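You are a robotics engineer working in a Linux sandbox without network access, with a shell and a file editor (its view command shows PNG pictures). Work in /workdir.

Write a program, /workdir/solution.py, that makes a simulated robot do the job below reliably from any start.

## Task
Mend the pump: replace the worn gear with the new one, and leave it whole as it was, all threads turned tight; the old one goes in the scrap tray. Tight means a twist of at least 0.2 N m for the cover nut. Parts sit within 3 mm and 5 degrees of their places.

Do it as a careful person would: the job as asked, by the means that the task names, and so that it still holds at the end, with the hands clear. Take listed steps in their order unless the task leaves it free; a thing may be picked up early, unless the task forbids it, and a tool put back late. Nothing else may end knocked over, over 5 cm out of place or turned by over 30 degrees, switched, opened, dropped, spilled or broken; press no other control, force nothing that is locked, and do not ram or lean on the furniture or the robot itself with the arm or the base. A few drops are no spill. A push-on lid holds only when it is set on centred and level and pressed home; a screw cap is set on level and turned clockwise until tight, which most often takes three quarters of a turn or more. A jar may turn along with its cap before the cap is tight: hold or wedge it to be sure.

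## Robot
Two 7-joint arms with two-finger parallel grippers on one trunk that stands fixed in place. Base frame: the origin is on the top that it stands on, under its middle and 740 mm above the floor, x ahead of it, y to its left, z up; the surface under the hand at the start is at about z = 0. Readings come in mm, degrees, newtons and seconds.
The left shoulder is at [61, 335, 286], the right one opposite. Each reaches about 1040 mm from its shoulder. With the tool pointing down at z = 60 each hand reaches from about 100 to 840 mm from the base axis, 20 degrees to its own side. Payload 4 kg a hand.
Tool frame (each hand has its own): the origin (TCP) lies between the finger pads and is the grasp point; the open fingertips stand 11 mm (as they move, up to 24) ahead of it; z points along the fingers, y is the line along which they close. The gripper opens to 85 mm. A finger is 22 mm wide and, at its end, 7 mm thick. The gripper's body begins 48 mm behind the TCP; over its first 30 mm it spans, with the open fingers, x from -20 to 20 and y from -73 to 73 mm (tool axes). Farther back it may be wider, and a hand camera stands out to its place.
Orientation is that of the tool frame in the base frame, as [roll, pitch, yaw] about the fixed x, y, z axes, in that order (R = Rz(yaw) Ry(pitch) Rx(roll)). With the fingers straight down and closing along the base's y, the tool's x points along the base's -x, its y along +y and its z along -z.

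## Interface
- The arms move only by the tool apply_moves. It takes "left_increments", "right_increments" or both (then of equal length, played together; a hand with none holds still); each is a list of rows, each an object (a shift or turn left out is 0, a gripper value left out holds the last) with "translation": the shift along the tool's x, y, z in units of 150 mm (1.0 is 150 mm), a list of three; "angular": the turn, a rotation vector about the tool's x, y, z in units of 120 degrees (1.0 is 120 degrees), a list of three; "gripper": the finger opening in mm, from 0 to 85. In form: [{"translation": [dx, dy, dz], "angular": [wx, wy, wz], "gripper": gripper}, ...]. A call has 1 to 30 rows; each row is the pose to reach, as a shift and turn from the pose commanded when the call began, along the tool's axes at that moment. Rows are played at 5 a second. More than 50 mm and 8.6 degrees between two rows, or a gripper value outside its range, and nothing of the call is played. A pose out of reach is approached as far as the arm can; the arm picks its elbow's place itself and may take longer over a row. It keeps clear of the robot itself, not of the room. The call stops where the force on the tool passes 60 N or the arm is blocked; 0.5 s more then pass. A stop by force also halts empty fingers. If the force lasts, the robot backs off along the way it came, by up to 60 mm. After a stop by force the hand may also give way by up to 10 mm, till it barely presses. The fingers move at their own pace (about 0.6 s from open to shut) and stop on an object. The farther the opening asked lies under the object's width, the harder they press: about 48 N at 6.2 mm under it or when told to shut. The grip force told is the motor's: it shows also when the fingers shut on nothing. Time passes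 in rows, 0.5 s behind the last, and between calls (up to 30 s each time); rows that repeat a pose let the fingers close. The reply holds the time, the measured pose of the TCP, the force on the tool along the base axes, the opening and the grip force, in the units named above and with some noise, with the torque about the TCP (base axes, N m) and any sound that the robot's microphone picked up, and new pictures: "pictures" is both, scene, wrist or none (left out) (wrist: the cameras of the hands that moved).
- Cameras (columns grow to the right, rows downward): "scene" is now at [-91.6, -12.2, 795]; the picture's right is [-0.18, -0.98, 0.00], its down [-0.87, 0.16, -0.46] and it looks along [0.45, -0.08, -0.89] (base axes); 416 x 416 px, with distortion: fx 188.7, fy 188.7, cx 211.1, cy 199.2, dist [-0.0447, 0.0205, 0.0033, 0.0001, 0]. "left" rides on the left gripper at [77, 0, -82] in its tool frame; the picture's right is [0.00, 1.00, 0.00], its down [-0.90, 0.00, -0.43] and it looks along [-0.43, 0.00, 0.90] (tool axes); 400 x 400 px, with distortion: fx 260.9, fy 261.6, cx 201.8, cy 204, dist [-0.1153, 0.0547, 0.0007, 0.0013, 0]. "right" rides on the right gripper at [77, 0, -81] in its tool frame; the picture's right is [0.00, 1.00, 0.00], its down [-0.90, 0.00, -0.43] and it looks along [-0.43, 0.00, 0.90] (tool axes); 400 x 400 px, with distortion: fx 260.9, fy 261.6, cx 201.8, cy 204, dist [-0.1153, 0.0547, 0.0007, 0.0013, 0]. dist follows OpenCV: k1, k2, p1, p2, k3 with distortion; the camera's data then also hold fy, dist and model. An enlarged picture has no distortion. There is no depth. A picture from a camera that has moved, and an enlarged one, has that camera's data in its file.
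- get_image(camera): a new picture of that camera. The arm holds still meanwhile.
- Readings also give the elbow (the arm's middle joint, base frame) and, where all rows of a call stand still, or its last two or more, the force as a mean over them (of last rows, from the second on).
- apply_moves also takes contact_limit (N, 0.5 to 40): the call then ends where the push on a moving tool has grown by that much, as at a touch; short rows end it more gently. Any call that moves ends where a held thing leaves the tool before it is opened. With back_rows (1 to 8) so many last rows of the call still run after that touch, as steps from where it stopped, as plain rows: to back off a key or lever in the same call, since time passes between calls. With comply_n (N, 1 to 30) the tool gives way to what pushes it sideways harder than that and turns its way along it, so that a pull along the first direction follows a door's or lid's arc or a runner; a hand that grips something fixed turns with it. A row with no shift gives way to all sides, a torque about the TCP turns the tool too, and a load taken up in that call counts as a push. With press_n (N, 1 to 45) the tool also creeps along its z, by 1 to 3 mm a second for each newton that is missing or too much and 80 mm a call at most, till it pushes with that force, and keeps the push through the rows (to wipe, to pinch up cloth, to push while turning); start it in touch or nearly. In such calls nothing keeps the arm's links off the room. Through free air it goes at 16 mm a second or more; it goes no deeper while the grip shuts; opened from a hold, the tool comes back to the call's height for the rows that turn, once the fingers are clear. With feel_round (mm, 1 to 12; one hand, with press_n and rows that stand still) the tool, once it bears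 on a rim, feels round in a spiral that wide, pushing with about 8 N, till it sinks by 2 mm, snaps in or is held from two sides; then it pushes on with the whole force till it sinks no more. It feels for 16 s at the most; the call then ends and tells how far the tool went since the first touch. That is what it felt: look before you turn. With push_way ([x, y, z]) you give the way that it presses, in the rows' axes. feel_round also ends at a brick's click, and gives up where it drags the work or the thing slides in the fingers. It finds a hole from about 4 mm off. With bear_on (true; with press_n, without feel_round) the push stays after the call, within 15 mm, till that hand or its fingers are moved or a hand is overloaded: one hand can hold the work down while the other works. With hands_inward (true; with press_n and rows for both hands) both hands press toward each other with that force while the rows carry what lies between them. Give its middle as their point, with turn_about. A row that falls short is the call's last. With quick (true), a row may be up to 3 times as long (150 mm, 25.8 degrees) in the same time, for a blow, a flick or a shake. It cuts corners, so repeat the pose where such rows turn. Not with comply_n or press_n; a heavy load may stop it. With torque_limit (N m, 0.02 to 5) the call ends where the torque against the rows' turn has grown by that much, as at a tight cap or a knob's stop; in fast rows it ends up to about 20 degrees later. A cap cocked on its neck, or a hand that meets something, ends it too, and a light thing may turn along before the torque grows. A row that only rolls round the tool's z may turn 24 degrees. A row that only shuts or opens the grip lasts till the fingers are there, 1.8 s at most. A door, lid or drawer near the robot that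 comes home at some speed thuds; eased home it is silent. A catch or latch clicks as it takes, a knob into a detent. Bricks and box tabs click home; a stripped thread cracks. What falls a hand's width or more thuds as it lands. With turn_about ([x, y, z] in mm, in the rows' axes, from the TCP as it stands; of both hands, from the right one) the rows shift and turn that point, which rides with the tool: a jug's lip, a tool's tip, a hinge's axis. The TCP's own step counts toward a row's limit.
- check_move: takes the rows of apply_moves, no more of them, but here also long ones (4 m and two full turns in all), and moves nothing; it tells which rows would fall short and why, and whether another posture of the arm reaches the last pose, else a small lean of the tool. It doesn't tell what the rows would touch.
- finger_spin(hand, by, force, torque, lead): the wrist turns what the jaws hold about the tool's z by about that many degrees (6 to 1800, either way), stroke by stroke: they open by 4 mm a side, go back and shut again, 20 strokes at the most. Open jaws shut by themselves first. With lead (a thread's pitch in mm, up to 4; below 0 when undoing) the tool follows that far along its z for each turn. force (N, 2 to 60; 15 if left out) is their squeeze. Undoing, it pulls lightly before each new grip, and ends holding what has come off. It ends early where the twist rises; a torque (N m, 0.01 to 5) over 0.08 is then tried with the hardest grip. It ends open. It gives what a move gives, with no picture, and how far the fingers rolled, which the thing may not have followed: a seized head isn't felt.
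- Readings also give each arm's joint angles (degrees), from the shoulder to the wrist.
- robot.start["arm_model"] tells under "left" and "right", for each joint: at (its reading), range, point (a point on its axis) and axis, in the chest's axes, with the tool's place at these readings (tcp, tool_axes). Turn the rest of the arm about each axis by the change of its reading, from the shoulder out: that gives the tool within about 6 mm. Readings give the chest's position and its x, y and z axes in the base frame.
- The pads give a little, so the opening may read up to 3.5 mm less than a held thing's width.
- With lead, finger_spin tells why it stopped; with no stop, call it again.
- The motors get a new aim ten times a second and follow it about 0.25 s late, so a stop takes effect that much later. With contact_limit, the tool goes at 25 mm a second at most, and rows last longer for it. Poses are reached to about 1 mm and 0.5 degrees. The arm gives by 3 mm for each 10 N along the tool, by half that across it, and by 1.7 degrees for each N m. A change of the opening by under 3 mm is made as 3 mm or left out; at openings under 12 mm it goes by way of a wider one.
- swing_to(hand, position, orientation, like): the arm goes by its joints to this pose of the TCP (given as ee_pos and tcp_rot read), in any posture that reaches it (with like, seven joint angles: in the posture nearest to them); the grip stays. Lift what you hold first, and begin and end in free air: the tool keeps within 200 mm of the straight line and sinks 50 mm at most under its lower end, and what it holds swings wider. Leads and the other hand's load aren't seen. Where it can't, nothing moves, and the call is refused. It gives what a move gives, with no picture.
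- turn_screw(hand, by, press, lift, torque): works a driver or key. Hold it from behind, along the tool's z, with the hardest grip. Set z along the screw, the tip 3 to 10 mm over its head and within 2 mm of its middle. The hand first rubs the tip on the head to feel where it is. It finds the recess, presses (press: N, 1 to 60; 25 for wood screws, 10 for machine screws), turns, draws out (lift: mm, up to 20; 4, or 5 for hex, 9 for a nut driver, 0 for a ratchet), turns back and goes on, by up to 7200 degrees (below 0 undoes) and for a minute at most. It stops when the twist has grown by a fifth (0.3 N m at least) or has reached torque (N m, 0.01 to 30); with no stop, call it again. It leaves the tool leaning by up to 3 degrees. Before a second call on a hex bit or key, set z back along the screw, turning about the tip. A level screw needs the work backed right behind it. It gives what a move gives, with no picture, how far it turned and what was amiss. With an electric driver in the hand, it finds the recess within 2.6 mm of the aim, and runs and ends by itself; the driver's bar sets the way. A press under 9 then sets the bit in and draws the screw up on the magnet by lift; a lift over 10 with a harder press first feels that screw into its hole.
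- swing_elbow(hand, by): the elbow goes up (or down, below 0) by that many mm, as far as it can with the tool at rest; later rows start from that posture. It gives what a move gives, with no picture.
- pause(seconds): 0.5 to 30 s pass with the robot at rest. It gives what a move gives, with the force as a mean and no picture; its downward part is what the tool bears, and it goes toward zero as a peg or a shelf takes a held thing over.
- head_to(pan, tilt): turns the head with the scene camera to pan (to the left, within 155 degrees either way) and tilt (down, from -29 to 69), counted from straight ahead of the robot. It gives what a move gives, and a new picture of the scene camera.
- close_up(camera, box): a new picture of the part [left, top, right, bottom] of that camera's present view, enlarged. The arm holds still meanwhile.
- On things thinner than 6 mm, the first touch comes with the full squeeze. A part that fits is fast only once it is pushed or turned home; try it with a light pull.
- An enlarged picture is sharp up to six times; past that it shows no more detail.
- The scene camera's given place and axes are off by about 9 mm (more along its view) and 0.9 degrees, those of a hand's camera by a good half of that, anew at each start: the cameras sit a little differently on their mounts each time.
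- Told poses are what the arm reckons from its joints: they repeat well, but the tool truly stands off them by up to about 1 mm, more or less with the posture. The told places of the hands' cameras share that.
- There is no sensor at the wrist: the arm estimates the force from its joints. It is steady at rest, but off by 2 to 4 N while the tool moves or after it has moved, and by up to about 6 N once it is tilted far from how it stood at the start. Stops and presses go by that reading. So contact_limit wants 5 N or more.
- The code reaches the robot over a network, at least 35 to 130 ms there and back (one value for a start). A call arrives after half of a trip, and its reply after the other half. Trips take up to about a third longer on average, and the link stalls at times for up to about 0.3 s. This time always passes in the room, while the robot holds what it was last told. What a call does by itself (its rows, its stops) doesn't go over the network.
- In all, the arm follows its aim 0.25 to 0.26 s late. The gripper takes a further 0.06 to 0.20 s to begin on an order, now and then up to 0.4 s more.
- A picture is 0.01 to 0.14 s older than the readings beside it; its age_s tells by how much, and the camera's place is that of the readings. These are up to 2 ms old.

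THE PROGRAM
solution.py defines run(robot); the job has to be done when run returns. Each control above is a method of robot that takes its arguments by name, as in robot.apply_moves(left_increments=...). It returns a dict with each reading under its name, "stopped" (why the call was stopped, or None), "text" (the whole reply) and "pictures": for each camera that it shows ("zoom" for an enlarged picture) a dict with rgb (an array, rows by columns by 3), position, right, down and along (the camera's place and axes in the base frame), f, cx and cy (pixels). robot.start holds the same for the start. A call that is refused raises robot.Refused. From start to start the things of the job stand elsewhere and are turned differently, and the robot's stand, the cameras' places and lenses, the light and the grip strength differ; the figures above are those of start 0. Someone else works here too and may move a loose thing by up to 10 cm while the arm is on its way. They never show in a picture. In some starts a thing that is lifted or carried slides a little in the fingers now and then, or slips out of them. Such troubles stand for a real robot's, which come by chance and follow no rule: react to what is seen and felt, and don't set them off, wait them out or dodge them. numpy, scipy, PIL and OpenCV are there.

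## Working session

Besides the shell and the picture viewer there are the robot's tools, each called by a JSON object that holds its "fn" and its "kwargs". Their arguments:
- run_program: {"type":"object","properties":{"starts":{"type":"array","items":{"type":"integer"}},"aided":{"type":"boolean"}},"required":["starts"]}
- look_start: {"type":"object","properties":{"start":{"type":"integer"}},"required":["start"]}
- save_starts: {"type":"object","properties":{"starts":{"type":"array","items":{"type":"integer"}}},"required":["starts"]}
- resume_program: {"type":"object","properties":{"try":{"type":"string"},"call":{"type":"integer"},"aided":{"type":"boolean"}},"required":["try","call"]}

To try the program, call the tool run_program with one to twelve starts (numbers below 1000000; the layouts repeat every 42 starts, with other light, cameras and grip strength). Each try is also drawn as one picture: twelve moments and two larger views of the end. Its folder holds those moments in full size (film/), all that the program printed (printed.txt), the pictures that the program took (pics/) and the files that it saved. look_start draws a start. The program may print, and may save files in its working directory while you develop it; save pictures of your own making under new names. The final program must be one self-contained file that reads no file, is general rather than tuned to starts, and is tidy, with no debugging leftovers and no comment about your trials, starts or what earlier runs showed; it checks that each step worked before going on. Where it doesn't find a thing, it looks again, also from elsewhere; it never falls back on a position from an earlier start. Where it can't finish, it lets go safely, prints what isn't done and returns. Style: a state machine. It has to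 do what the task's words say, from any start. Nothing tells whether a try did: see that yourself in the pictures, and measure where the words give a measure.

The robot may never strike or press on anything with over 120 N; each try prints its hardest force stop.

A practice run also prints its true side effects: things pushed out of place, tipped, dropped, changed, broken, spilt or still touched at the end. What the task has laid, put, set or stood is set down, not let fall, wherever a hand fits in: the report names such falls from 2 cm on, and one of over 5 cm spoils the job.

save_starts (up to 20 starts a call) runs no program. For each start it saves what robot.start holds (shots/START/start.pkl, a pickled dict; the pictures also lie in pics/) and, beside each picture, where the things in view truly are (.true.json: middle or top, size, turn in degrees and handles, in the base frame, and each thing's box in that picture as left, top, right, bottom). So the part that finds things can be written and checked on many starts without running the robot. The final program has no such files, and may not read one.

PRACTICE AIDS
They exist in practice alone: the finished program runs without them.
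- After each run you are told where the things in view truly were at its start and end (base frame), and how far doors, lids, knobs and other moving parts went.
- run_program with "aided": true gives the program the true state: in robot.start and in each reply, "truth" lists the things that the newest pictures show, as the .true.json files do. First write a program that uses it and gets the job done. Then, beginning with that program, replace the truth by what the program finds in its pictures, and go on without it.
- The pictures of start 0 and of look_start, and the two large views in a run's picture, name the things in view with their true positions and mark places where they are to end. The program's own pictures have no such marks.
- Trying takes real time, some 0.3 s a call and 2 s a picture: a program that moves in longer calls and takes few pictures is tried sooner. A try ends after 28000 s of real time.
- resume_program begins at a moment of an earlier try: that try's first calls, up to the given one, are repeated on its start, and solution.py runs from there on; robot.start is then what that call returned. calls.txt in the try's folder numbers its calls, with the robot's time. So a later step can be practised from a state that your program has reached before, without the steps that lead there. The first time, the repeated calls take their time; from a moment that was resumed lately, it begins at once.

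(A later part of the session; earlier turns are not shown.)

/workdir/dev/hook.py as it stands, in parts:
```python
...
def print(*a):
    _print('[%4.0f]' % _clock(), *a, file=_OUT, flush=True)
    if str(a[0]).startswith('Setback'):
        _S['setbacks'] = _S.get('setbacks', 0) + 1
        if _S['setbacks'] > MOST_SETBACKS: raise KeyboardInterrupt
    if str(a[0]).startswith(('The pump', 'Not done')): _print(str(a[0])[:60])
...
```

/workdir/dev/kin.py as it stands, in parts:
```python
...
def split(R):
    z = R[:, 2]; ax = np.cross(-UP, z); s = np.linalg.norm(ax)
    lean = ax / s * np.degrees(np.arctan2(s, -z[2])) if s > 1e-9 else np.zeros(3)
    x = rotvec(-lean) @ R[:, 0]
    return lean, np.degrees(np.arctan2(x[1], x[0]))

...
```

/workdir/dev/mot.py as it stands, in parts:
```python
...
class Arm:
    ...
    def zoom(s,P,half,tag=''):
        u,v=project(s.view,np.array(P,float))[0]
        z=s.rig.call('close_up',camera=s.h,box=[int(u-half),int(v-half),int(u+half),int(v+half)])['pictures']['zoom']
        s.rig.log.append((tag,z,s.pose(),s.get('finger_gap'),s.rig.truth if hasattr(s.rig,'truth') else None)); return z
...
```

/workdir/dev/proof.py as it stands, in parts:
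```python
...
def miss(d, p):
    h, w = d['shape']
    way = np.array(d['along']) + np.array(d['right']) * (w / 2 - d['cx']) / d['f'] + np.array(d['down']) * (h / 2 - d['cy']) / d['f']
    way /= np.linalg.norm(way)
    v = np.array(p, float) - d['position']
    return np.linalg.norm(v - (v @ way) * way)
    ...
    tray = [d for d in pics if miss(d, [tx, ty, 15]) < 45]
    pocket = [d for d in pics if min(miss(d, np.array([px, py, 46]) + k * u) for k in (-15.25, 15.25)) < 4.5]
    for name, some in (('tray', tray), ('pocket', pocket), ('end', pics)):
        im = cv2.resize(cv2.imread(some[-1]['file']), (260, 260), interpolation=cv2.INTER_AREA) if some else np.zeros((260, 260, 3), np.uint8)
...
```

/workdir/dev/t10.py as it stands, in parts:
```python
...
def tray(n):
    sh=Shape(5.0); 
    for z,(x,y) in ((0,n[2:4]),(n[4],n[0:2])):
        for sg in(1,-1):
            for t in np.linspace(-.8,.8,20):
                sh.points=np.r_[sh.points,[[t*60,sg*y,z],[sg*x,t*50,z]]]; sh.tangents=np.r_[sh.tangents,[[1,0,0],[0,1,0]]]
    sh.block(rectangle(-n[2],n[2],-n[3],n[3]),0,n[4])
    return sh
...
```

View /tmp/p.png

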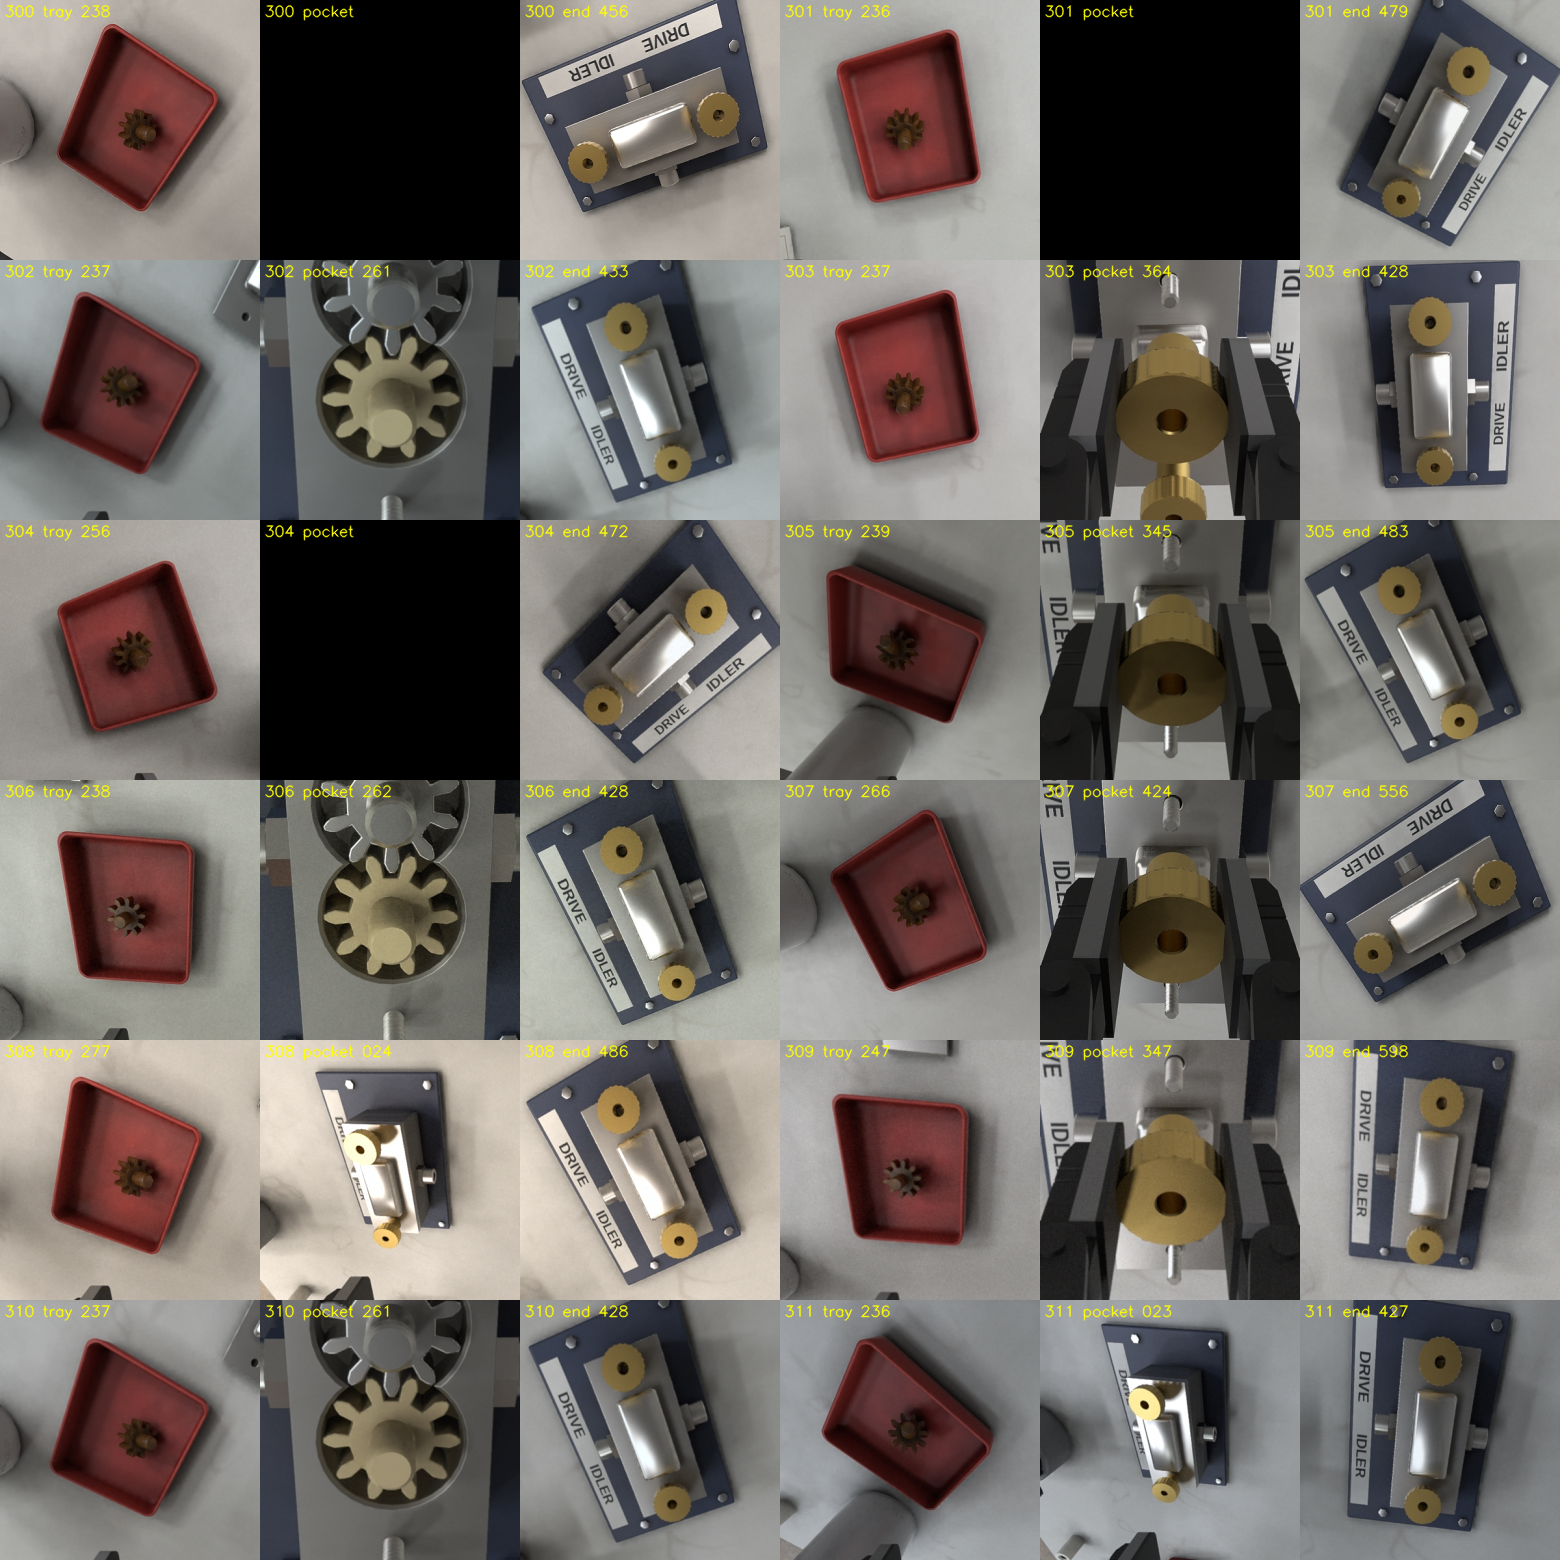

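```bash
cd /workdir && python - <<'EOF'
s=open('dev/proof.py').read()
old=s[s.index("    pocket = [d for d in pics"):s.index("    for name, some")]
new='''    later = pics[pics.index(tray[-1]) + 1:] if tray else pics
    def field(d): return d['shape'][1] / 2 / d['f'] * (np.array([px, py, 46]) - d['position']) @ d['along']
    pocket = [d for d in later if min(miss(d, np.array([px, py, 46]) + k * u) for k in (-15.25, 15.25)) < 12 and 31 < field(d) < 39.5]
'''
open('dev/proof.py','w').write(s.replace(old,new))
EOF
python dev/proof.py /tmp/p.png 032 300:213,90,-90,203,-250 301:510,-87,0,852,-97 302:213,90,-90,203,-250 303:510,-87,0,852,-97 304:213,-110,-90,203,-450 305:213,-10,-90,203,-350 306:263,140,-90,253,-200 307:213,-60,-90,203,-400 308:263,90,-90,253,-250 309:263,140,-90,253,-200 310:213,90,-90,203,-250 311:213,40,-90,203,-300
python - <<'EOF'
import cv2,numpy as np
im=cv2.imread('/tmp/p.png'); t=[im[r*260:(r+1)*260,c*260:(c+1)*260] for r in range(6) for c in (1,4)]
cv2.imwrite('/tmp/q.png',np.vstack([np.hstack(t[k:k+4]) for k in (0,4,8)]))
EOF
```

```text
(no output)
```

View /tmp/q.png

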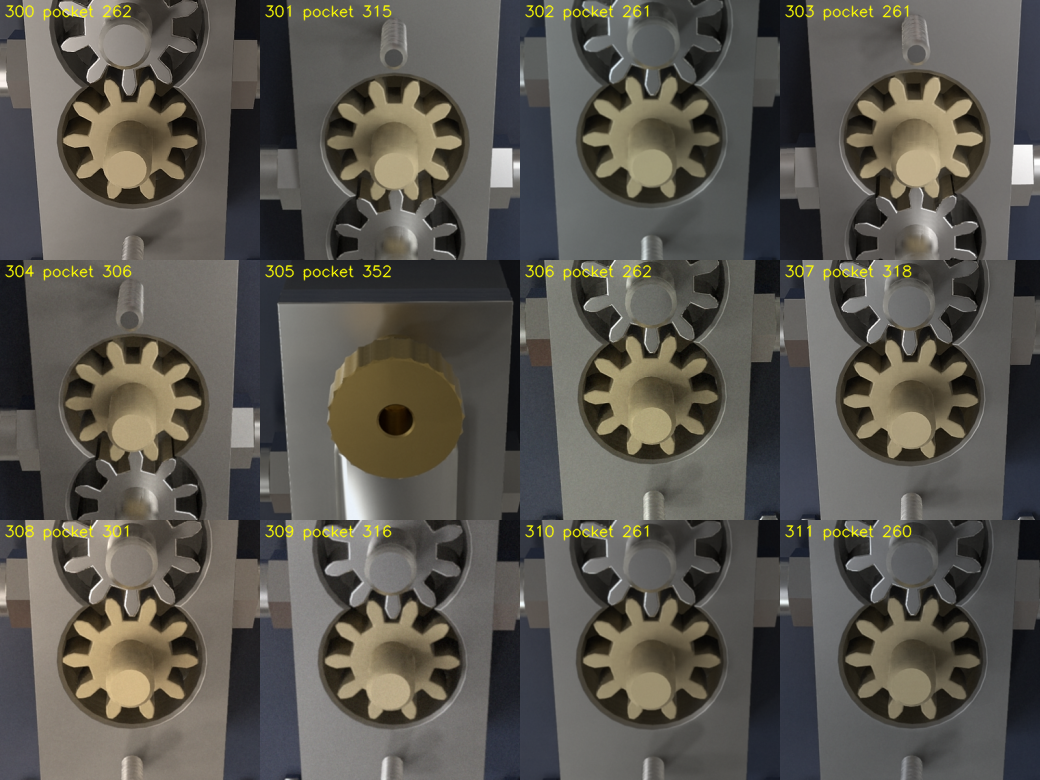

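```bash
cd /workdir && ls runs/032_start305/pics | grep "^2[4-7].*zoom.png" | tr '\n' ' '; python - <<'EOF'
import cv2,glob,numpy as np
fs=sorted(glob.glob('/workdir/runs/032_start305/pics/2[4-6]*zoom.png'))
cv2.imwrite('/tmp/q.png',np.hstack([cv2.resize(cv2.imread(f),(240,240),interpolation=cv2.INTER_AREA) for f in fs]))
EOF
```

```text
244_zoom.png 252_zoom.png 267_zoom.png 272_zoom.png 277_zoom.png 
```

View /tmp/q.png

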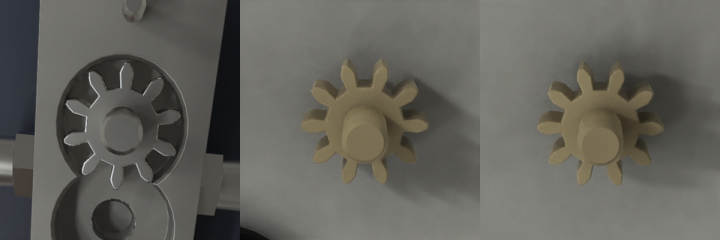

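{"fn": "run_program", "kwargs": {"starts": [312,313,314,315,316,317,318,319,320,321,322,323]}}

```text
start 312: the program ran to its end; ended at 684 s after 383 calls; force stops 0; side effects: none; picture: runs/033_start312/film.png
truly, at the start (base frame, mm): new gear middle [125.0, 58.0, 22.0], turned -60.0 degrees; pump cover middle [213.0, 40.0, 62.0], turned -90.0 degrees; cover nut middle [213.0, 86.0, 73.0], turned -90.0 degrees; cover nut middle [213.0, -6.0, 73.0], turned -90.0 degrees; scrap tray top [203.0, -300.0, 4.0], turned -90.0 degrees; leaflet middle [534.0, -36.0, 133.0], turned -93.0 degrees; scrap tray middle [203.0, -300.0, 15.0], turned -90.0 degrees
truly, at the end (base frame, mm): pump cover middle [213.0, 41.0, 62.0], turned -90.0 degrees; cover nut middle [213.0, 86.0, 73.0], turned 61.0 degrees; cover nut middle [213.0, -6.0, 73.0], turned 96.0 degrees; worn gear middle [207.0, -293.0, 23.0], turned -119.0 degrees; scrap tray top [203.0, -300.0, 4.0], turned -90.0 degrees; leaflet middle [534.0, -36.0, 133.0], turned -93.0 degrees; scrap tray middle [203.0, -300.0, 15.0], turned -90.0 degrees; long roller middle [-27.0, -220.0, 23.0], turned -98.0 degrees
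The pump is mended.

start 313: the program ran to its end; ended at 734 s after 417 calls; force stops 0; side effects: none; picture: runs/033_start313/film.png
truly, at the start (base frame, mm): new gear middle [234.0, -189.0, 22.0], turned -165.0 degrees; pump cover middle [510.0, -87.0, 62.0], turned 0.0 degrees; cover nut middle [464.0, -87.0, 73.0], turned 0.0 degrees; cover nut middle [556.0, -87.0, 73.0], turned 0.0 degrees; scrap tray top [850.0, -97.0, 4.0], turned 0.0 degrees; leaflet middle [543.0, 254.0, 133.0], turned 6.0 degrees; gear holder middle [180.0, -122.0, 9.0], turned 0.0 degrees
truly, at the end (base frame, mm): pump cover middle [511.0, -87.0, 62.0], turned 0.0 degrees; cover nut middle [464.0, -87.0, 73.0], turned 132.0 degrees; cover nut middle [556.0, -87.0, 73.0], turned 17.0 degrees; scrap tray top [851.0, -97.0, 4.0], turned 0.0 degrees; leaflet middle [543.0, 254.0, 133.0], turned 6.0 degrees; gear holder middle [180.0, -122.0, 9.0], turned 0.0 degrees
The pump is mended.

start 314: the program ran to its end; ended at 643 s after 381 calls; force stops 0; side effects: none; picture: runs/033_start314/film.png
truly, at the start (base frame, mm): new gear middle [184.0, 139.0, 22.0], turned -109.0 degrees; pump cover middle [213.0, -10.0, 62.0], turned -90.0 degrees; cover nut middle [213.0, 36.0, 73.0], turned -90.0 degrees; cover nut middle [213.0, -56.0, 73.0], turned -90.0 degrees; scrap tray top [203.0, -350.0, 4.0], turned -90.0 degrees; leaflet middle [565.0, 26.0, 133.0], turned -82.0 degrees; scrap tray middle [203.0, -350.0, 15.0], turned -90.0 degrees
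truly, at the end (base frame, mm): new gear middle [213.0, -25.0, 47.0], turned -144.0 degrees; pump cover middle [213.0, -9.0, 62.0], turned -90.0 degrees; cover nut middle [213.0, 36.0, 73.0], turned 53.0 degrees; cover nut middle [213.0, -56.0, 73.0], turned 90.0 degrees; worn gear middle [210.0, -344.0, 23.0], turned -135.0 degrees; scrap tray top [203.0, -350.0, 4.0], turned -90.0 degrees; long roller middle [-27.0, -270.0, 23.0], turned -98.0 degrees; scrap tray middle [203.0, -350.0, 15.0], turned -90.0 degrees; leaflet middle [565.0, 26.0, 133.0], turned -82.0 degrees
The pump is mended.

start 315: the program ran to its end; ended at 731 s after 422 calls; force stops 0; side effects: none; picture: runs/033_start315/film.png
truly, at the start (base frame, mm): new gear middle [325.0, 342.0, 22.0], turned -24.0 degrees; pump cover middle [213.0, -10.0, 62.0], turned -90.0 degrees; cover nut middle [213.0, 36.0, 73.0], turned -90.0 degrees; cover nut middle [213.0, -56.0, 73.0], turned -90.0 degrees; scrap tray top [203.0, -350.0, 4.0], turned -90.0 degrees; leaflet middle [572.0, -91.0, 133.0], turned -101.0 degrees; gear holder middle [178.0, 320.0, 9.0], turned -90.0 degrees; scrap tray middle [203.0, -350.0, 15.0], turned -90.0 degrees
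truly, at the end (base frame, mm): new gear middle [213.0, -25.0, 47.0], turned -36.0 degrees; pump cover middle [213.0, -10.0, 62.0], turned -90.0 degrees; cover nut middle [213.0, 36.0, 73.0], turned 41.0 degrees; cover nut middle [213.0, -56.0, 73.0], turned -13.0 degrees; worn gear middle [209.0, -344.0, 23.0], turned -137.0 degrees; scrap tray top [203.0, -350.0, 4.0], turned -90.0 degrees; long roller middle [-27.0, -270.0, 23.0], turned -98.0 degrees; scrap tray middle [203.0, -350.0, 15.0], turned -90.0 degrees; leaflet middle [572.0, -91.0, 133.0], turned -101.0 degrees
The pump is mended.

start 316: the program ran to its end; ended at 718 s after 425 calls; force stops 0; side effects: none; picture: runs/033_start316/film.png
truly, at the start (base frame, mm): new gear middle [61.0, 223.0, 22.0], turned -68.0 degrees; pump cover middle [213.0, -110.0, 62.0], turned -90.0 degrees; cover nut middle [213.0, -64.0, 73.0], turned -90.0 degrees; cover nut middle [213.0, -156.0, 73.0], turned -90.0 degrees; scrap tray top [203.0, -450.0, 4.0], turned -90.0 degrees; leaflet middle [495.0, -213.0, 133.0], turned -91.0 degrees; scrap tray middle [203.0, -450.0, 15.0], turned -90.0 degrees
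truly, at the end (base frame, mm): pump cover middle [213.0, -111.0, 62.0], turned -90.0 degrees; cover nut middle [213.0, -64.0, 73.0], turned 55.0 degrees; cover nut middle [213.0, -156.0, 73.0], turned 26.0 degrees; worn gear middle [200.0, -447.0, 23.0], turned -102.0 degrees; scrap tray top [203.0, -451.0, 4.0], turned -90.0 degrees; leaflet middle [495.0, -213.0, 133.0], turned -91.0 degrees; long roller middle [-27.0, -370.0, 23.0], turned -98.0 degrees; scrap tray middle [203.0, -451.0, 15.0], turned -90.0 degrees
The pump is mended.

start 317: the program ran to its end; ended at 739 s after 450 calls; force stops 0; side effects: none; picture: runs/033_start317/film.png
truly, at the start (base frame, mm): new gear middle [213.0, -205.0, 22.0], turned -73.0 degrees; pump cover middle [510.0, -87.0, 62.0], turned 0.0 degrees; cover nut middle [464.0, -87.0, 73.0], turned 0.0 degrees; cover nut middle [556.0, -87.0, 73.0], turned 0.0 degrees; scrap tray top [850.0, -97.0, 4.0], turned 0.0 degrees; leaflet middle [405.0, 248.0, 133.0], turned -16.0 degrees; long roller middle [770.0, -327.0, 23.0], turned -8.0 degrees; gear holder middle [180.0, -122.0, 9.0], turned 0.0 degrees
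truly, at the end (base frame, mm): new gear middle [526.0, -87.0, 47.0], turned -90.0 degrees; pump cover middle [510.0, -87.0, 62.0], turned 0.0 degrees; cover nut middle [464.0, -87.0, 73.0], turned 143.0 degrees; cover nut middle [556.0, -87.0, 73.0], turned -24.0 degrees; scrap tray top [852.0, -97.0, 4.0], turned 0.0 degrees; leaflet middle [405.0, 248.0, 133.0], turned -16.0 degrees; gear holder middle [180.0, -122.0, 9.0], turned 0.0 degrees
Setback while putting the cover nuts on: the cover nut left the fingers.
The pump is mended.

start 318: the program ran to its end; ended at 749 s after 438 calls; force stops 0; side effects: none; picture: runs/033_start318/film.png
truly, at the start (base frame, mm): new gear middle [237.0, 387.0, 22.0], turned -59.0 degrees; pump cover middle [213.0, -10.0, 62.0], turned -90.0 degrees; cover nut middle [213.0, 36.0, 73.0], turned -90.0 degrees; cover nut middle [213.0, -56.0, 73.0], turned -90.0 degrees; scrap tray top [203.0, -350.0, 4.0], turned -90.0 degrees; leaflet middle [560.0, 87.0, 133.0], turned -88.0 degrees; scrap tray middle [203.0, -350.0, 15.0], turned -90.0 degrees; gear holder middle [178.0, 320.0, 9.0], turned -90.0 degrees
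truly, at the end (base frame, mm): pump cover middle [212.0, -9.0, 62.0], turned -90.0 degrees; cover nut middle [213.0, 36.0, 73.0], turned 53.0 degrees; cover nut middle [213.0, -56.0, 73.0], turned -142.0 degrees; worn gear middle [211.0, -343.0, 23.0], turned -139.0 degrees; scrap tray top [203.0, -350.0, 4.0], turned -90.0 degrees; leaflet middle [560.0, 87.0, 133.0], turned -88.0 degrees; scrap tray middle [203.0, -350.0, 15.0], turned -90.0 degrees
Setback while putting the cover nuts on: the fingers shut at 0 mm, not at 26 mm.
The pump is mended.

start 319: the program ran to its end; ended at 675 s after 383 calls; force stops 0; side effects: none; picture: runs/033_start319/film.png
truly, at the start (base frame, mm): new gear middle [96.0, 185.0, 22.0], turned -136.0 degrees; pump cover middle [263.0, 140.0, 62.0], turned -90.0 degrees; cover nut middle [263.0, 186.0, 73.0], turned -90.0 degrees; cover nut middle [263.0, 94.0, 73.0], turned -90.0 degrees; scrap tray top [253.0, -200.0, 4.0], turned -90.0 degrees; leaflet middle [625.0, 263.0, 133.0], turned -83.0 degrees; scrap tray middle [253.0, -200.0, 15.0], turned -90.0 degrees; gear holder middle [228.0, 470.0, 9.0], turned -90.0 degrees
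truly, at the end (base frame, mm): pump cover middle [263.0, 141.0, 62.0], turned -90.0 degrees; cover nut middle [263.0, 186.0, 73.0], turned 77.0 degrees; cover nut middle [263.0, 94.0, 73.0], turned 76.0 degrees; worn gear middle [250.0, -201.0, 26.0], turned -98.0 degrees; scrap tray top [253.0, -200.0, 4.0], turned -90.0 degrees; leaflet middle [625.0, 263.0, 133.0], turned -83.0 degrees; long roller middle [23.0, -120.0, 23.0], turned -98.0 degrees; scrap tray middle [253.0, -200.0, 15.0], turned -90.0 degrees
The pump is mended.

start 320: the program ran to its end; ended at 719 s after 440 calls; force stops 0; side effects: none; picture: runs/033_start320/film.png
truly, at the start (base frame, mm): pump cover middle [213.0, -10.0, 62.0], turned -90.0 degrees; cover nut middle [213.0, 36.0, 73.0], turned -90.0 degrees; cover nut middle [213.0, -56.0, 73.0], turned -90.0 degrees; scrap tray top [203.0, -350.0, 4.0], turned -90.0 degrees; leaflet middle [477.0, 18.0, 133.0], turned -82.0 degrees; gear holder middle [178.0, 320.0, 9.0], turned -90.0 degrees; scrap tray middle [203.0, -350.0, 15.0], turned -90.0 degrees
truly, at the end (base frame, mm): pump cover middle [213.0, -9.0, 62.0], turned -90.0 degrees; cover nut middle [213.0, 36.0, 73.0], turned 58.0 degrees; cover nut middle [213.0, -56.0, 73.0], turned 93.0 degrees; worn gear middle [210.0, -345.0, 23.0], turned -141.0 degrees; scrap tray top [203.0, -350.0, 4.0], turned -90.0 degrees; leaflet middle [477.0, 18.0, 133.0], turned -82.0 degrees; long roller middle [-27.0, -270.0, 23.0], turned -98.0 degrees; scrap tray middle [203.0, -350.0, 15.0], turned -90.0 degrees
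Setback while putting the cover on: the fingers shut at 0 mm, not at 28 mm.
The pump is mended.

start 321: the program ran to its end; ended at 651 s after 381 calls; force stops 0; side effects: none; picture: runs/033_start321/film.png
truly, at the start (base frame, mm): new gear middle [228.0, 203.0, 22.0], turned 104.0 degrees; pump cover middle [213.0, -60.0, 62.0], turned -90.0 degrees; cover nut middle [213.0, -14.0, 73.0], turned -90.0 degrees; cover nut middle [213.0, -106.0, 73.0], turned -90.0 degrees; scrap tray top [203.0, -400.0, 4.0], turned -90.0 degrees; leaflet middle [509.0, -54.0, 133.0], turned -72.0 degrees; scrap tray middle [203.0, -400.0, 15.0], turned -90.0 degrees
truly, at the end (base frame, mm): pump cover middle [213.0, -60.0, 62.0], turned -90.0 degrees; cover nut middle [213.0, -14.0, 73.0], turned 51.0 degrees; cover nut middle [213.0, -106.0, 73.0], turned 117.0 degrees; worn gear middle [211.0, -398.0, 23.0], turned -155.0 degrees; scrap tray top [203.0, -400.0, 4.0], turned -90.0 degrees; leaflet middle [509.0, -54.0, 133.0], turned -72.0 degrees; scrap tray middle [203.0, -400.0, 15.0], turned -90.0 degrees; long roller middle [-27.0, -320.0, 23.0], turned -98.0 degrees
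The pump is mended.

start 322: the program ran to its end; ended at 971 s after 719 calls; force stops 0; side effects: none; picture: runs/033_start322/film.png
truly, at the start (base frame, mm): new gear middle [303.0, 211.0, 22.0], turned -105.0 degrees; pump cover middle [213.0, 40.0, 62.0], turned -90.0 degrees; cover nut middle [213.0, 86.0, 73.0], turned -90.0 degrees; cover nut middle [213.0, -6.0, 73.0], turned -90.0 degrees; scrap tray top [203.0, -300.0, 4.0], turned -90.0 degrees; leaflet middle [568.0, 136.0, 133.0], turned -83.0 degrees; scrap tray middle [203.0, -300.0, 15.0], turned -90.0 degrees
truly, at the end (base frame, mm): new gear middle [213.0, 25.0, 47.0], turned -102.0 degrees; pump cover middle [213.0, 41.0, 62.0], turned -90.0 degrees; cover nut middle [213.0, 86.0, 73.0], turned -11.0 degrees; cover nut middle [213.0, -6.0, 73.0], turned -68.0 degrees; worn gear middle [210.0, -299.0, 23.0], turned -109.0 degrees; scrap tray top [203.0, -300.0, 4.0], turned -90.0 degrees; leaflet middle [568.0, 136.0, 133.0], turned -83.0 degrees; scrap tray middle [203.0, -300.0, 15.0], turned -90.0 degrees; long roller middle [-27.0, -220.0, 23.0], turned -98.0 degrees
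Setback while putting the cover nuts on: the cover nut left the fingers.
Setback while putting the cover nuts on: the cover nut left the fingers.
Setback while putting the cover nuts on: the cover nut left the fingers.
Setback while putting the cover nuts on: the cover nut left the fingers.
Setback while putting the cover nuts on: the cover nut left the fingers.
Setback while putting the cover nuts on: the cover nut left the fingers.
The pump is mended.

start 323: the program ran to its end; ended at 913 s after 557 calls; force stops 0; side effects: none; picture: runs/033_start323/film.png
truly, at the start (base frame, mm): new gear middle [34.0, 209.0, 22.0], turned 43.0 degrees; pump cover middle [213.0, -210.0, 62.0], turned -90.0 degrees; cover nut middle [213.0, -164.0, 73.0], turned -90.0 degrees; cover nut middle [213.0, -256.0, 73.0], turned -90.0 degrees; scrap tray middle [203.0, -550.0, 15.0], turned -90.0 degrees; leaflet middle [581.0, -236.0, 133.0], turned -78.0 degrees
truly, at the end (base frame, mm): pump cover middle [213.0, -210.0, 62.0], turned -90.0 degrees; cover nut middle [213.0, -164.0, 73.0], turned 48.0 degrees; cover nut middle [213.0, -256.0, 73.0], turned -72.0 degrees; worn gear middle [203.0, -549.0, 23.0], turned -57.0 degrees; leaflet middle [581.0, -236.0, 133.0], turned -78.0 degrees; gear holder middle [178.0, 120.0, 9.0], turned -90.0 degrees; long roller middle [-27.0, -470.0, 23.0], turned -98.0 degrees
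Setback while putting the worn gear into the scrap tray: the left arm fell short: out of reach.
Setback while putting the new gear in: the new gear is no longer where it was.
The pump is mended.
```

```bash
cd /workdir && cat > dev/strip.py <<'EOF'
"""strip.py out run first last [cols] [size]: the zoom pictures of a try in that range."""
import sys, glob, cv2, numpy as np
out, run, a, b = sys.argv[1], sys.argv[2], int(sys.argv[3]), int(sys.argv[4])
cols = int(sys.argv[5]) if len(sys.argv) > 5 else 8; size = int(sys.argv[6]) if len(sys.argv) > 6 else 190
kind = sys.argv[7] if len(sys.argv) > 7 else 'zoom'
fs = sorted((int(f.split('/')[-1].split('_')[0]), f) for f in glob.glob(f'runs/{run}/pics/*{kind}.png'))
t = []
for n, f in fs:
    if a <= n <= b:
        im = cv2.resize(cv2.imread(f), (size, size), interpolation=cv2.INTER_AREA); cv2.putText(im, str(n), (3, 14), 0, 0.5, (0, 255, 255), 1, cv2.LINE_AA); t.append(im)
while len(t) % cols: t.append(np.zeros((size, size, 3), np.uint8))
cv2.imwrite(out, np.vstack([np.hstack(t[k:k + cols]) for k in range(0, len(t), cols)]))
EOF
python dev/strip.py /tmp/q.png 032_start305 270 280 2 240; python dev/strip.py /tmp/a.png 033_start322 285 760 9 170; sed -n 255,275p runs/033_start322/calls.txt | cut -c1-200
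```

```text
255 383.6 s pause
256 384.8 s apply_moves
257 385.7 s apply_moves
258 386.0 s check_move
259 387.2 s apply_moves
260 387.3 s get_image
261 387.6 s check_move
262 388.6 s apply_moves
263 388.7 s get_image
264 388.8 s close_up
265 389.0 s check_move
266 390.6 s apply_moves
267 390.7 s get_image
268 390.8 s close_up
269 394.5 s check_move
270 395.7 s apply_moves
271 395.8 s get_image
272 398.1 s check_move
273 401.5 s apply_moves
274 401.6 s get_image
275 401.7 s close_up
```

View /tmp/q.png

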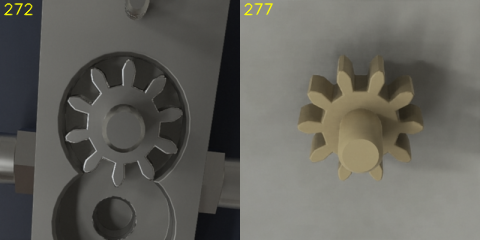

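View /tmp/a.png

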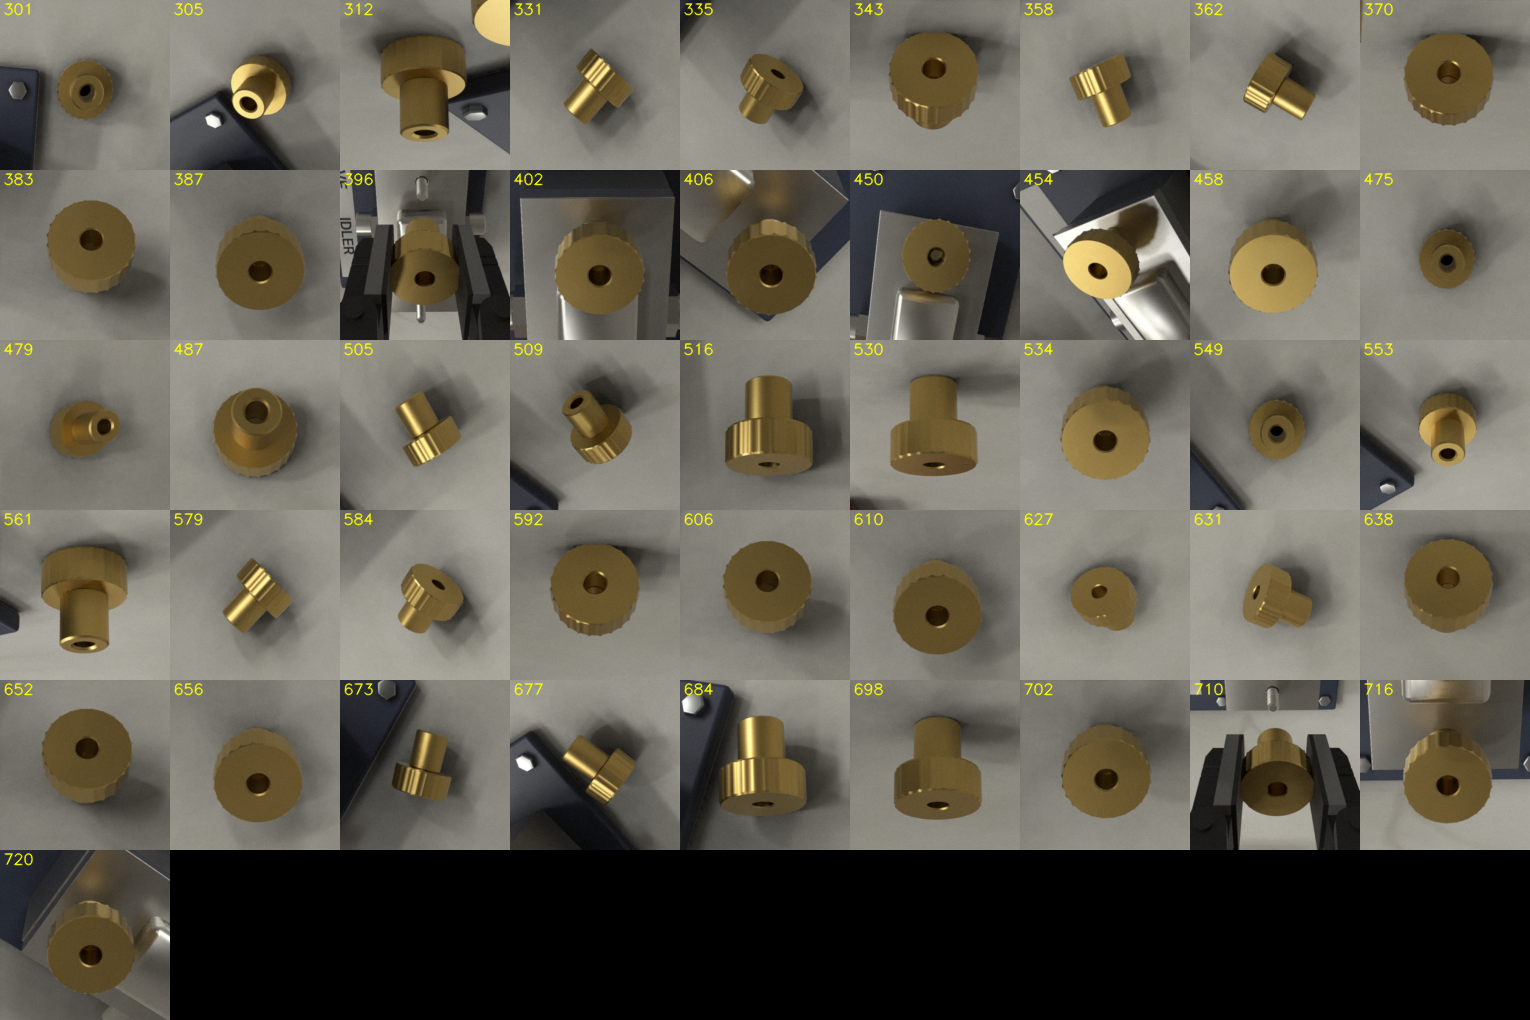

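```bash
cd /workdir && python dev/strip.py /tmp/q.png 032_start305 280 300 4 240; python - <<'EOF'
L=[l.split() for l in open('/workdir/runs/033_start322/calls.txt')]
for i,l in enumerate(L):
    if l[-1]=='pause':
        print(' | '.join(f"{x[0]} {x[1]} {x[-1][:5]}" for x in L[i-8:i+1]))
print()
L=[l.split() for l in open('/workdir/runs/033_start323/calls.txt')]
for i,l in enumerate(L):
    if l[-1]=='pause':
        print(' | '.join(f"{x[0]} {x[1]} {x[-1][:5]}" for x in L[i-10:i+1]))
EOF
```

```text
246 374.5 get_i | 247 374.6 close | 248 375.4 apply | 249 377.8 apply | 250 378.9 apply | 251 379.9 apply | 252 380.0 check | 253 381.4 apply | 254 382.5 pause
247 374.6 close | 248 375.4 apply | 249 377.8 apply | 250 378.9 apply | 251 379.9 apply | 252 380.0 check | 253 381.4 apply | 254 382.5 pause | 255 383.6 pause
301 427.8 check | 302 430.1 apply | 303 430.2 get_i | 304 430.3 close | 305 431.1 apply | 306 433.5 apply | 307 434.7 apply | 308 435.9 apply | 309 437.0 pause
302 430.1 apply | 303 430.2 get_i | 304 430.3 close | 305 431.1 apply | 306 433.5 apply | 307 434.7 apply | 308 435.9 apply | 309 437.0 pause | 310 438.1 pause
412 608.1 get_i | 413 608.2 close | 414 609.0 apply | 415 611.4 apply | 416 613.0 apply | 417 614.0 apply | 418 614.1 check | 419 614.9 apply | 420 616.0 pause
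413 608.2 close | 414 609.0 apply | 415 611.4 apply | 416 613.0 apply | 417 614.0 apply | 418 614.1 check | 419 614.9 apply | 420 616.0 pause | 421 617.1 pause
484 675.3 check | 485 677.3 apply | 486 677.4 get_i | 487 677.5 close | 488 678.3 apply | 489 680.6 apply | 490 681.8 apply | 491 682.8 apply | 492 683.9 pause
485 677.3 apply | 486 677.4 get_i | 487 677.5 close | 488 678.3 apply | 489 680.6 apply | 490 681.8 apply | 491 682.8 apply | 492 683.9 pause | 493 685.0 pause
560 747.9 get_i | 561 748.0 close | 562 748.8 apply | 563 751.1 apply | 564 752.8 apply | 565 753.8 apply | 566 753.9 check | 567 755.8 apply | 568 756.9 pause
561 748.0 close | 562 748.8 apply | 563 751.1 apply | 564 752.8 apply | 565 753.8 apply | 566 753.9 check | 567 755.8 apply | 568 756.9 pause | 569 758.0 pause
605 790.7 get_i | 606 790.8 close | 607 791.7 apply | 608 794.2 apply | 609 795.4 apply | 610 796.4 apply | 611 796.5 check | 612 798.0 apply | 613 799.1 pause
606 790.8 close | 607 791.7 apply | 608 794.2 apply | 609 795.4 apply | 610 796.4 apply | 611 796.5 check | 612 798.0 apply | 613 799.1 pause | 614 800.2 pause

192 345.2 apply | 193 346.2 apply | 194 346.4 check | 195 351.6 apply | 196 351.7 get_i | 197 351.8 close | 198 352.7 apply | 199 354.8 apply | 200 356.0 apply | 201 357.0 apply | 202 358.1 pause
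194 346.4 check | 195 351.6 apply | 196 351.7 get_i | 197 351.8 close | 198 352.7 apply | 199 354.8 apply | 200 356.0 apply | 201 357.0 apply | 202 358.1 pause | 203 358.8 apply | 204 359.9 pause
214 365.2 get_i | 215 365.4 get_i | 216 365.5 close | 217 367.2 check | 218 368.8 apply | 219 368.9 get_i | 220 370.0 check | 221 376.6 apply | 222 376.7 get_i | 223 376.8 close | 224 378.1 pause
216 365.5 close | 217 367.2 check | 218 368.8 apply | 219 368.9 get_i | 220 370.0 check | 221 376.6 apply | 222 376.7 get_i | 223 376.8 close | 224 378.1 pause | 225 379.1 apply | 226 380.2 pause
```

View /tmp/q.png

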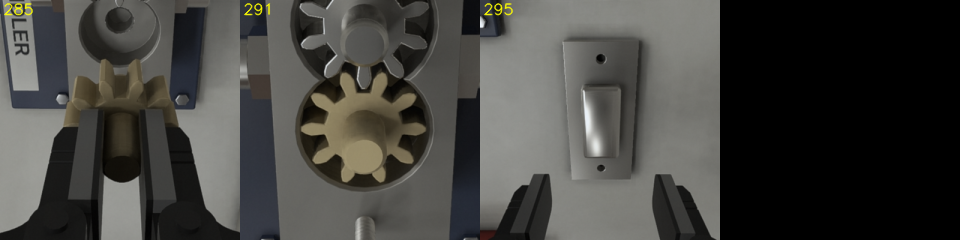

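View /workdir/runs/033_start323/film.png

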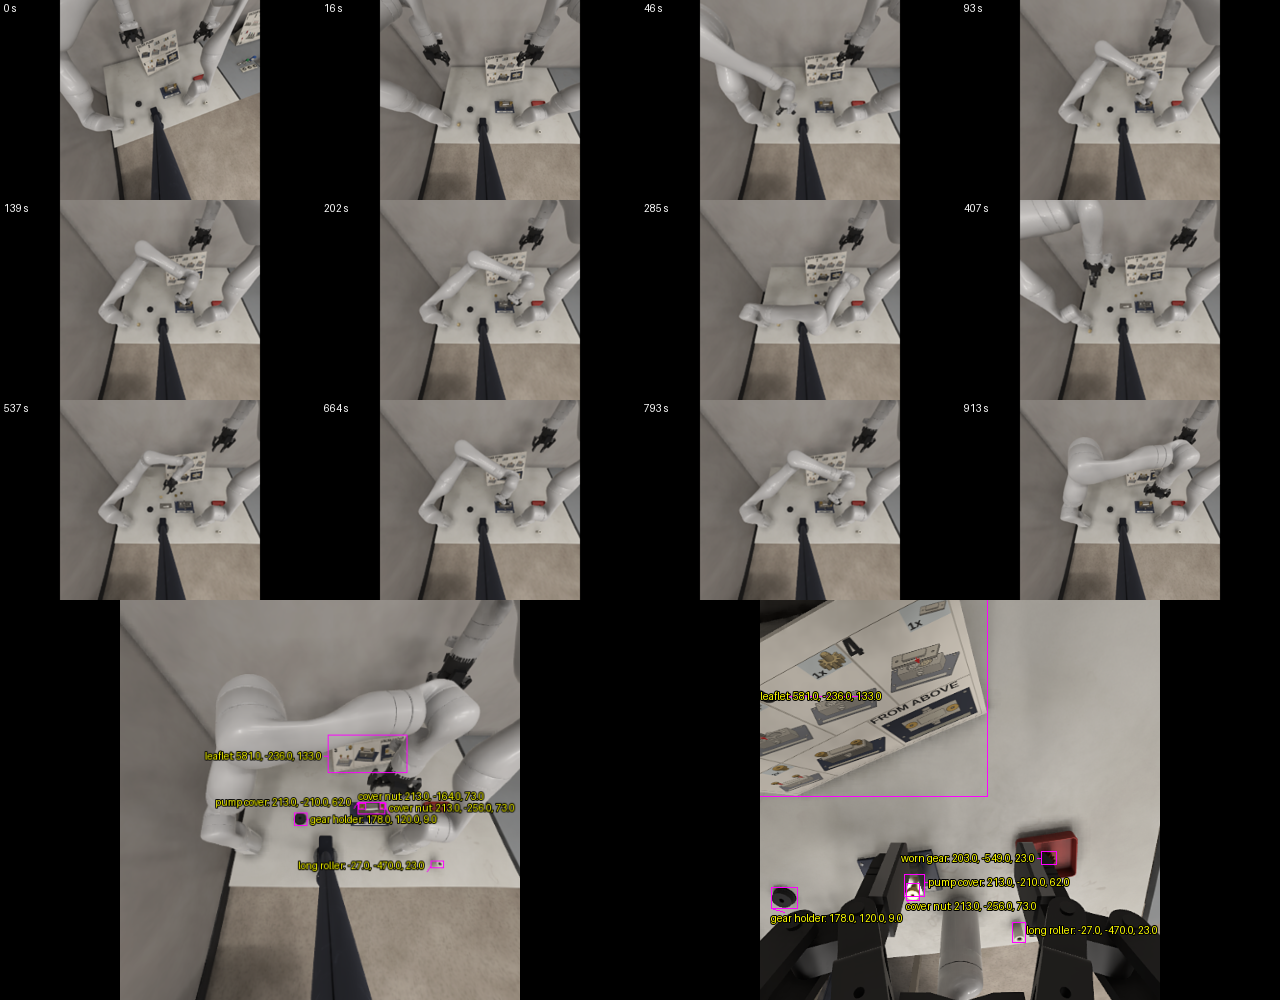

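```bash
cd /workdir && python - <<'EOF'
s=open('dev/proof.py').read()
old=s[s.index("    for name, some")-0:s.index("        im = cv2.resize")]
s=s.replace("    for name, some","    pocket = [d for d in pocket if int(d['file'].split('/')[-1][:3]) < int(pocket[0]['file'].split('/')[-1][:3]) + 400 and abs(field(d) - 35.1) < 2.6]\n    for name, some")
s=s.replace("260","200")
open('dev/proof.py','w').write(s)
EOF
python dev/proof.py /tmp/p.png 033 312:213,40,-90,203,-300 313:510,-87,0,852,-97 314:213,-10,-90,203,-350 315:213,-10,-90,203,-350 316:213,-110,-90,203,-450 317:510,-87,0,852,-97 318:213,-10,-90,203,-350 319:263,140,-90,253,-200 320:213,-10,-90,203,-350 321:213,-60,-90,203,-400 322:213,40,-90,203,-300 323:213,-210,-90,203,-550
```

```text
(no output)
```

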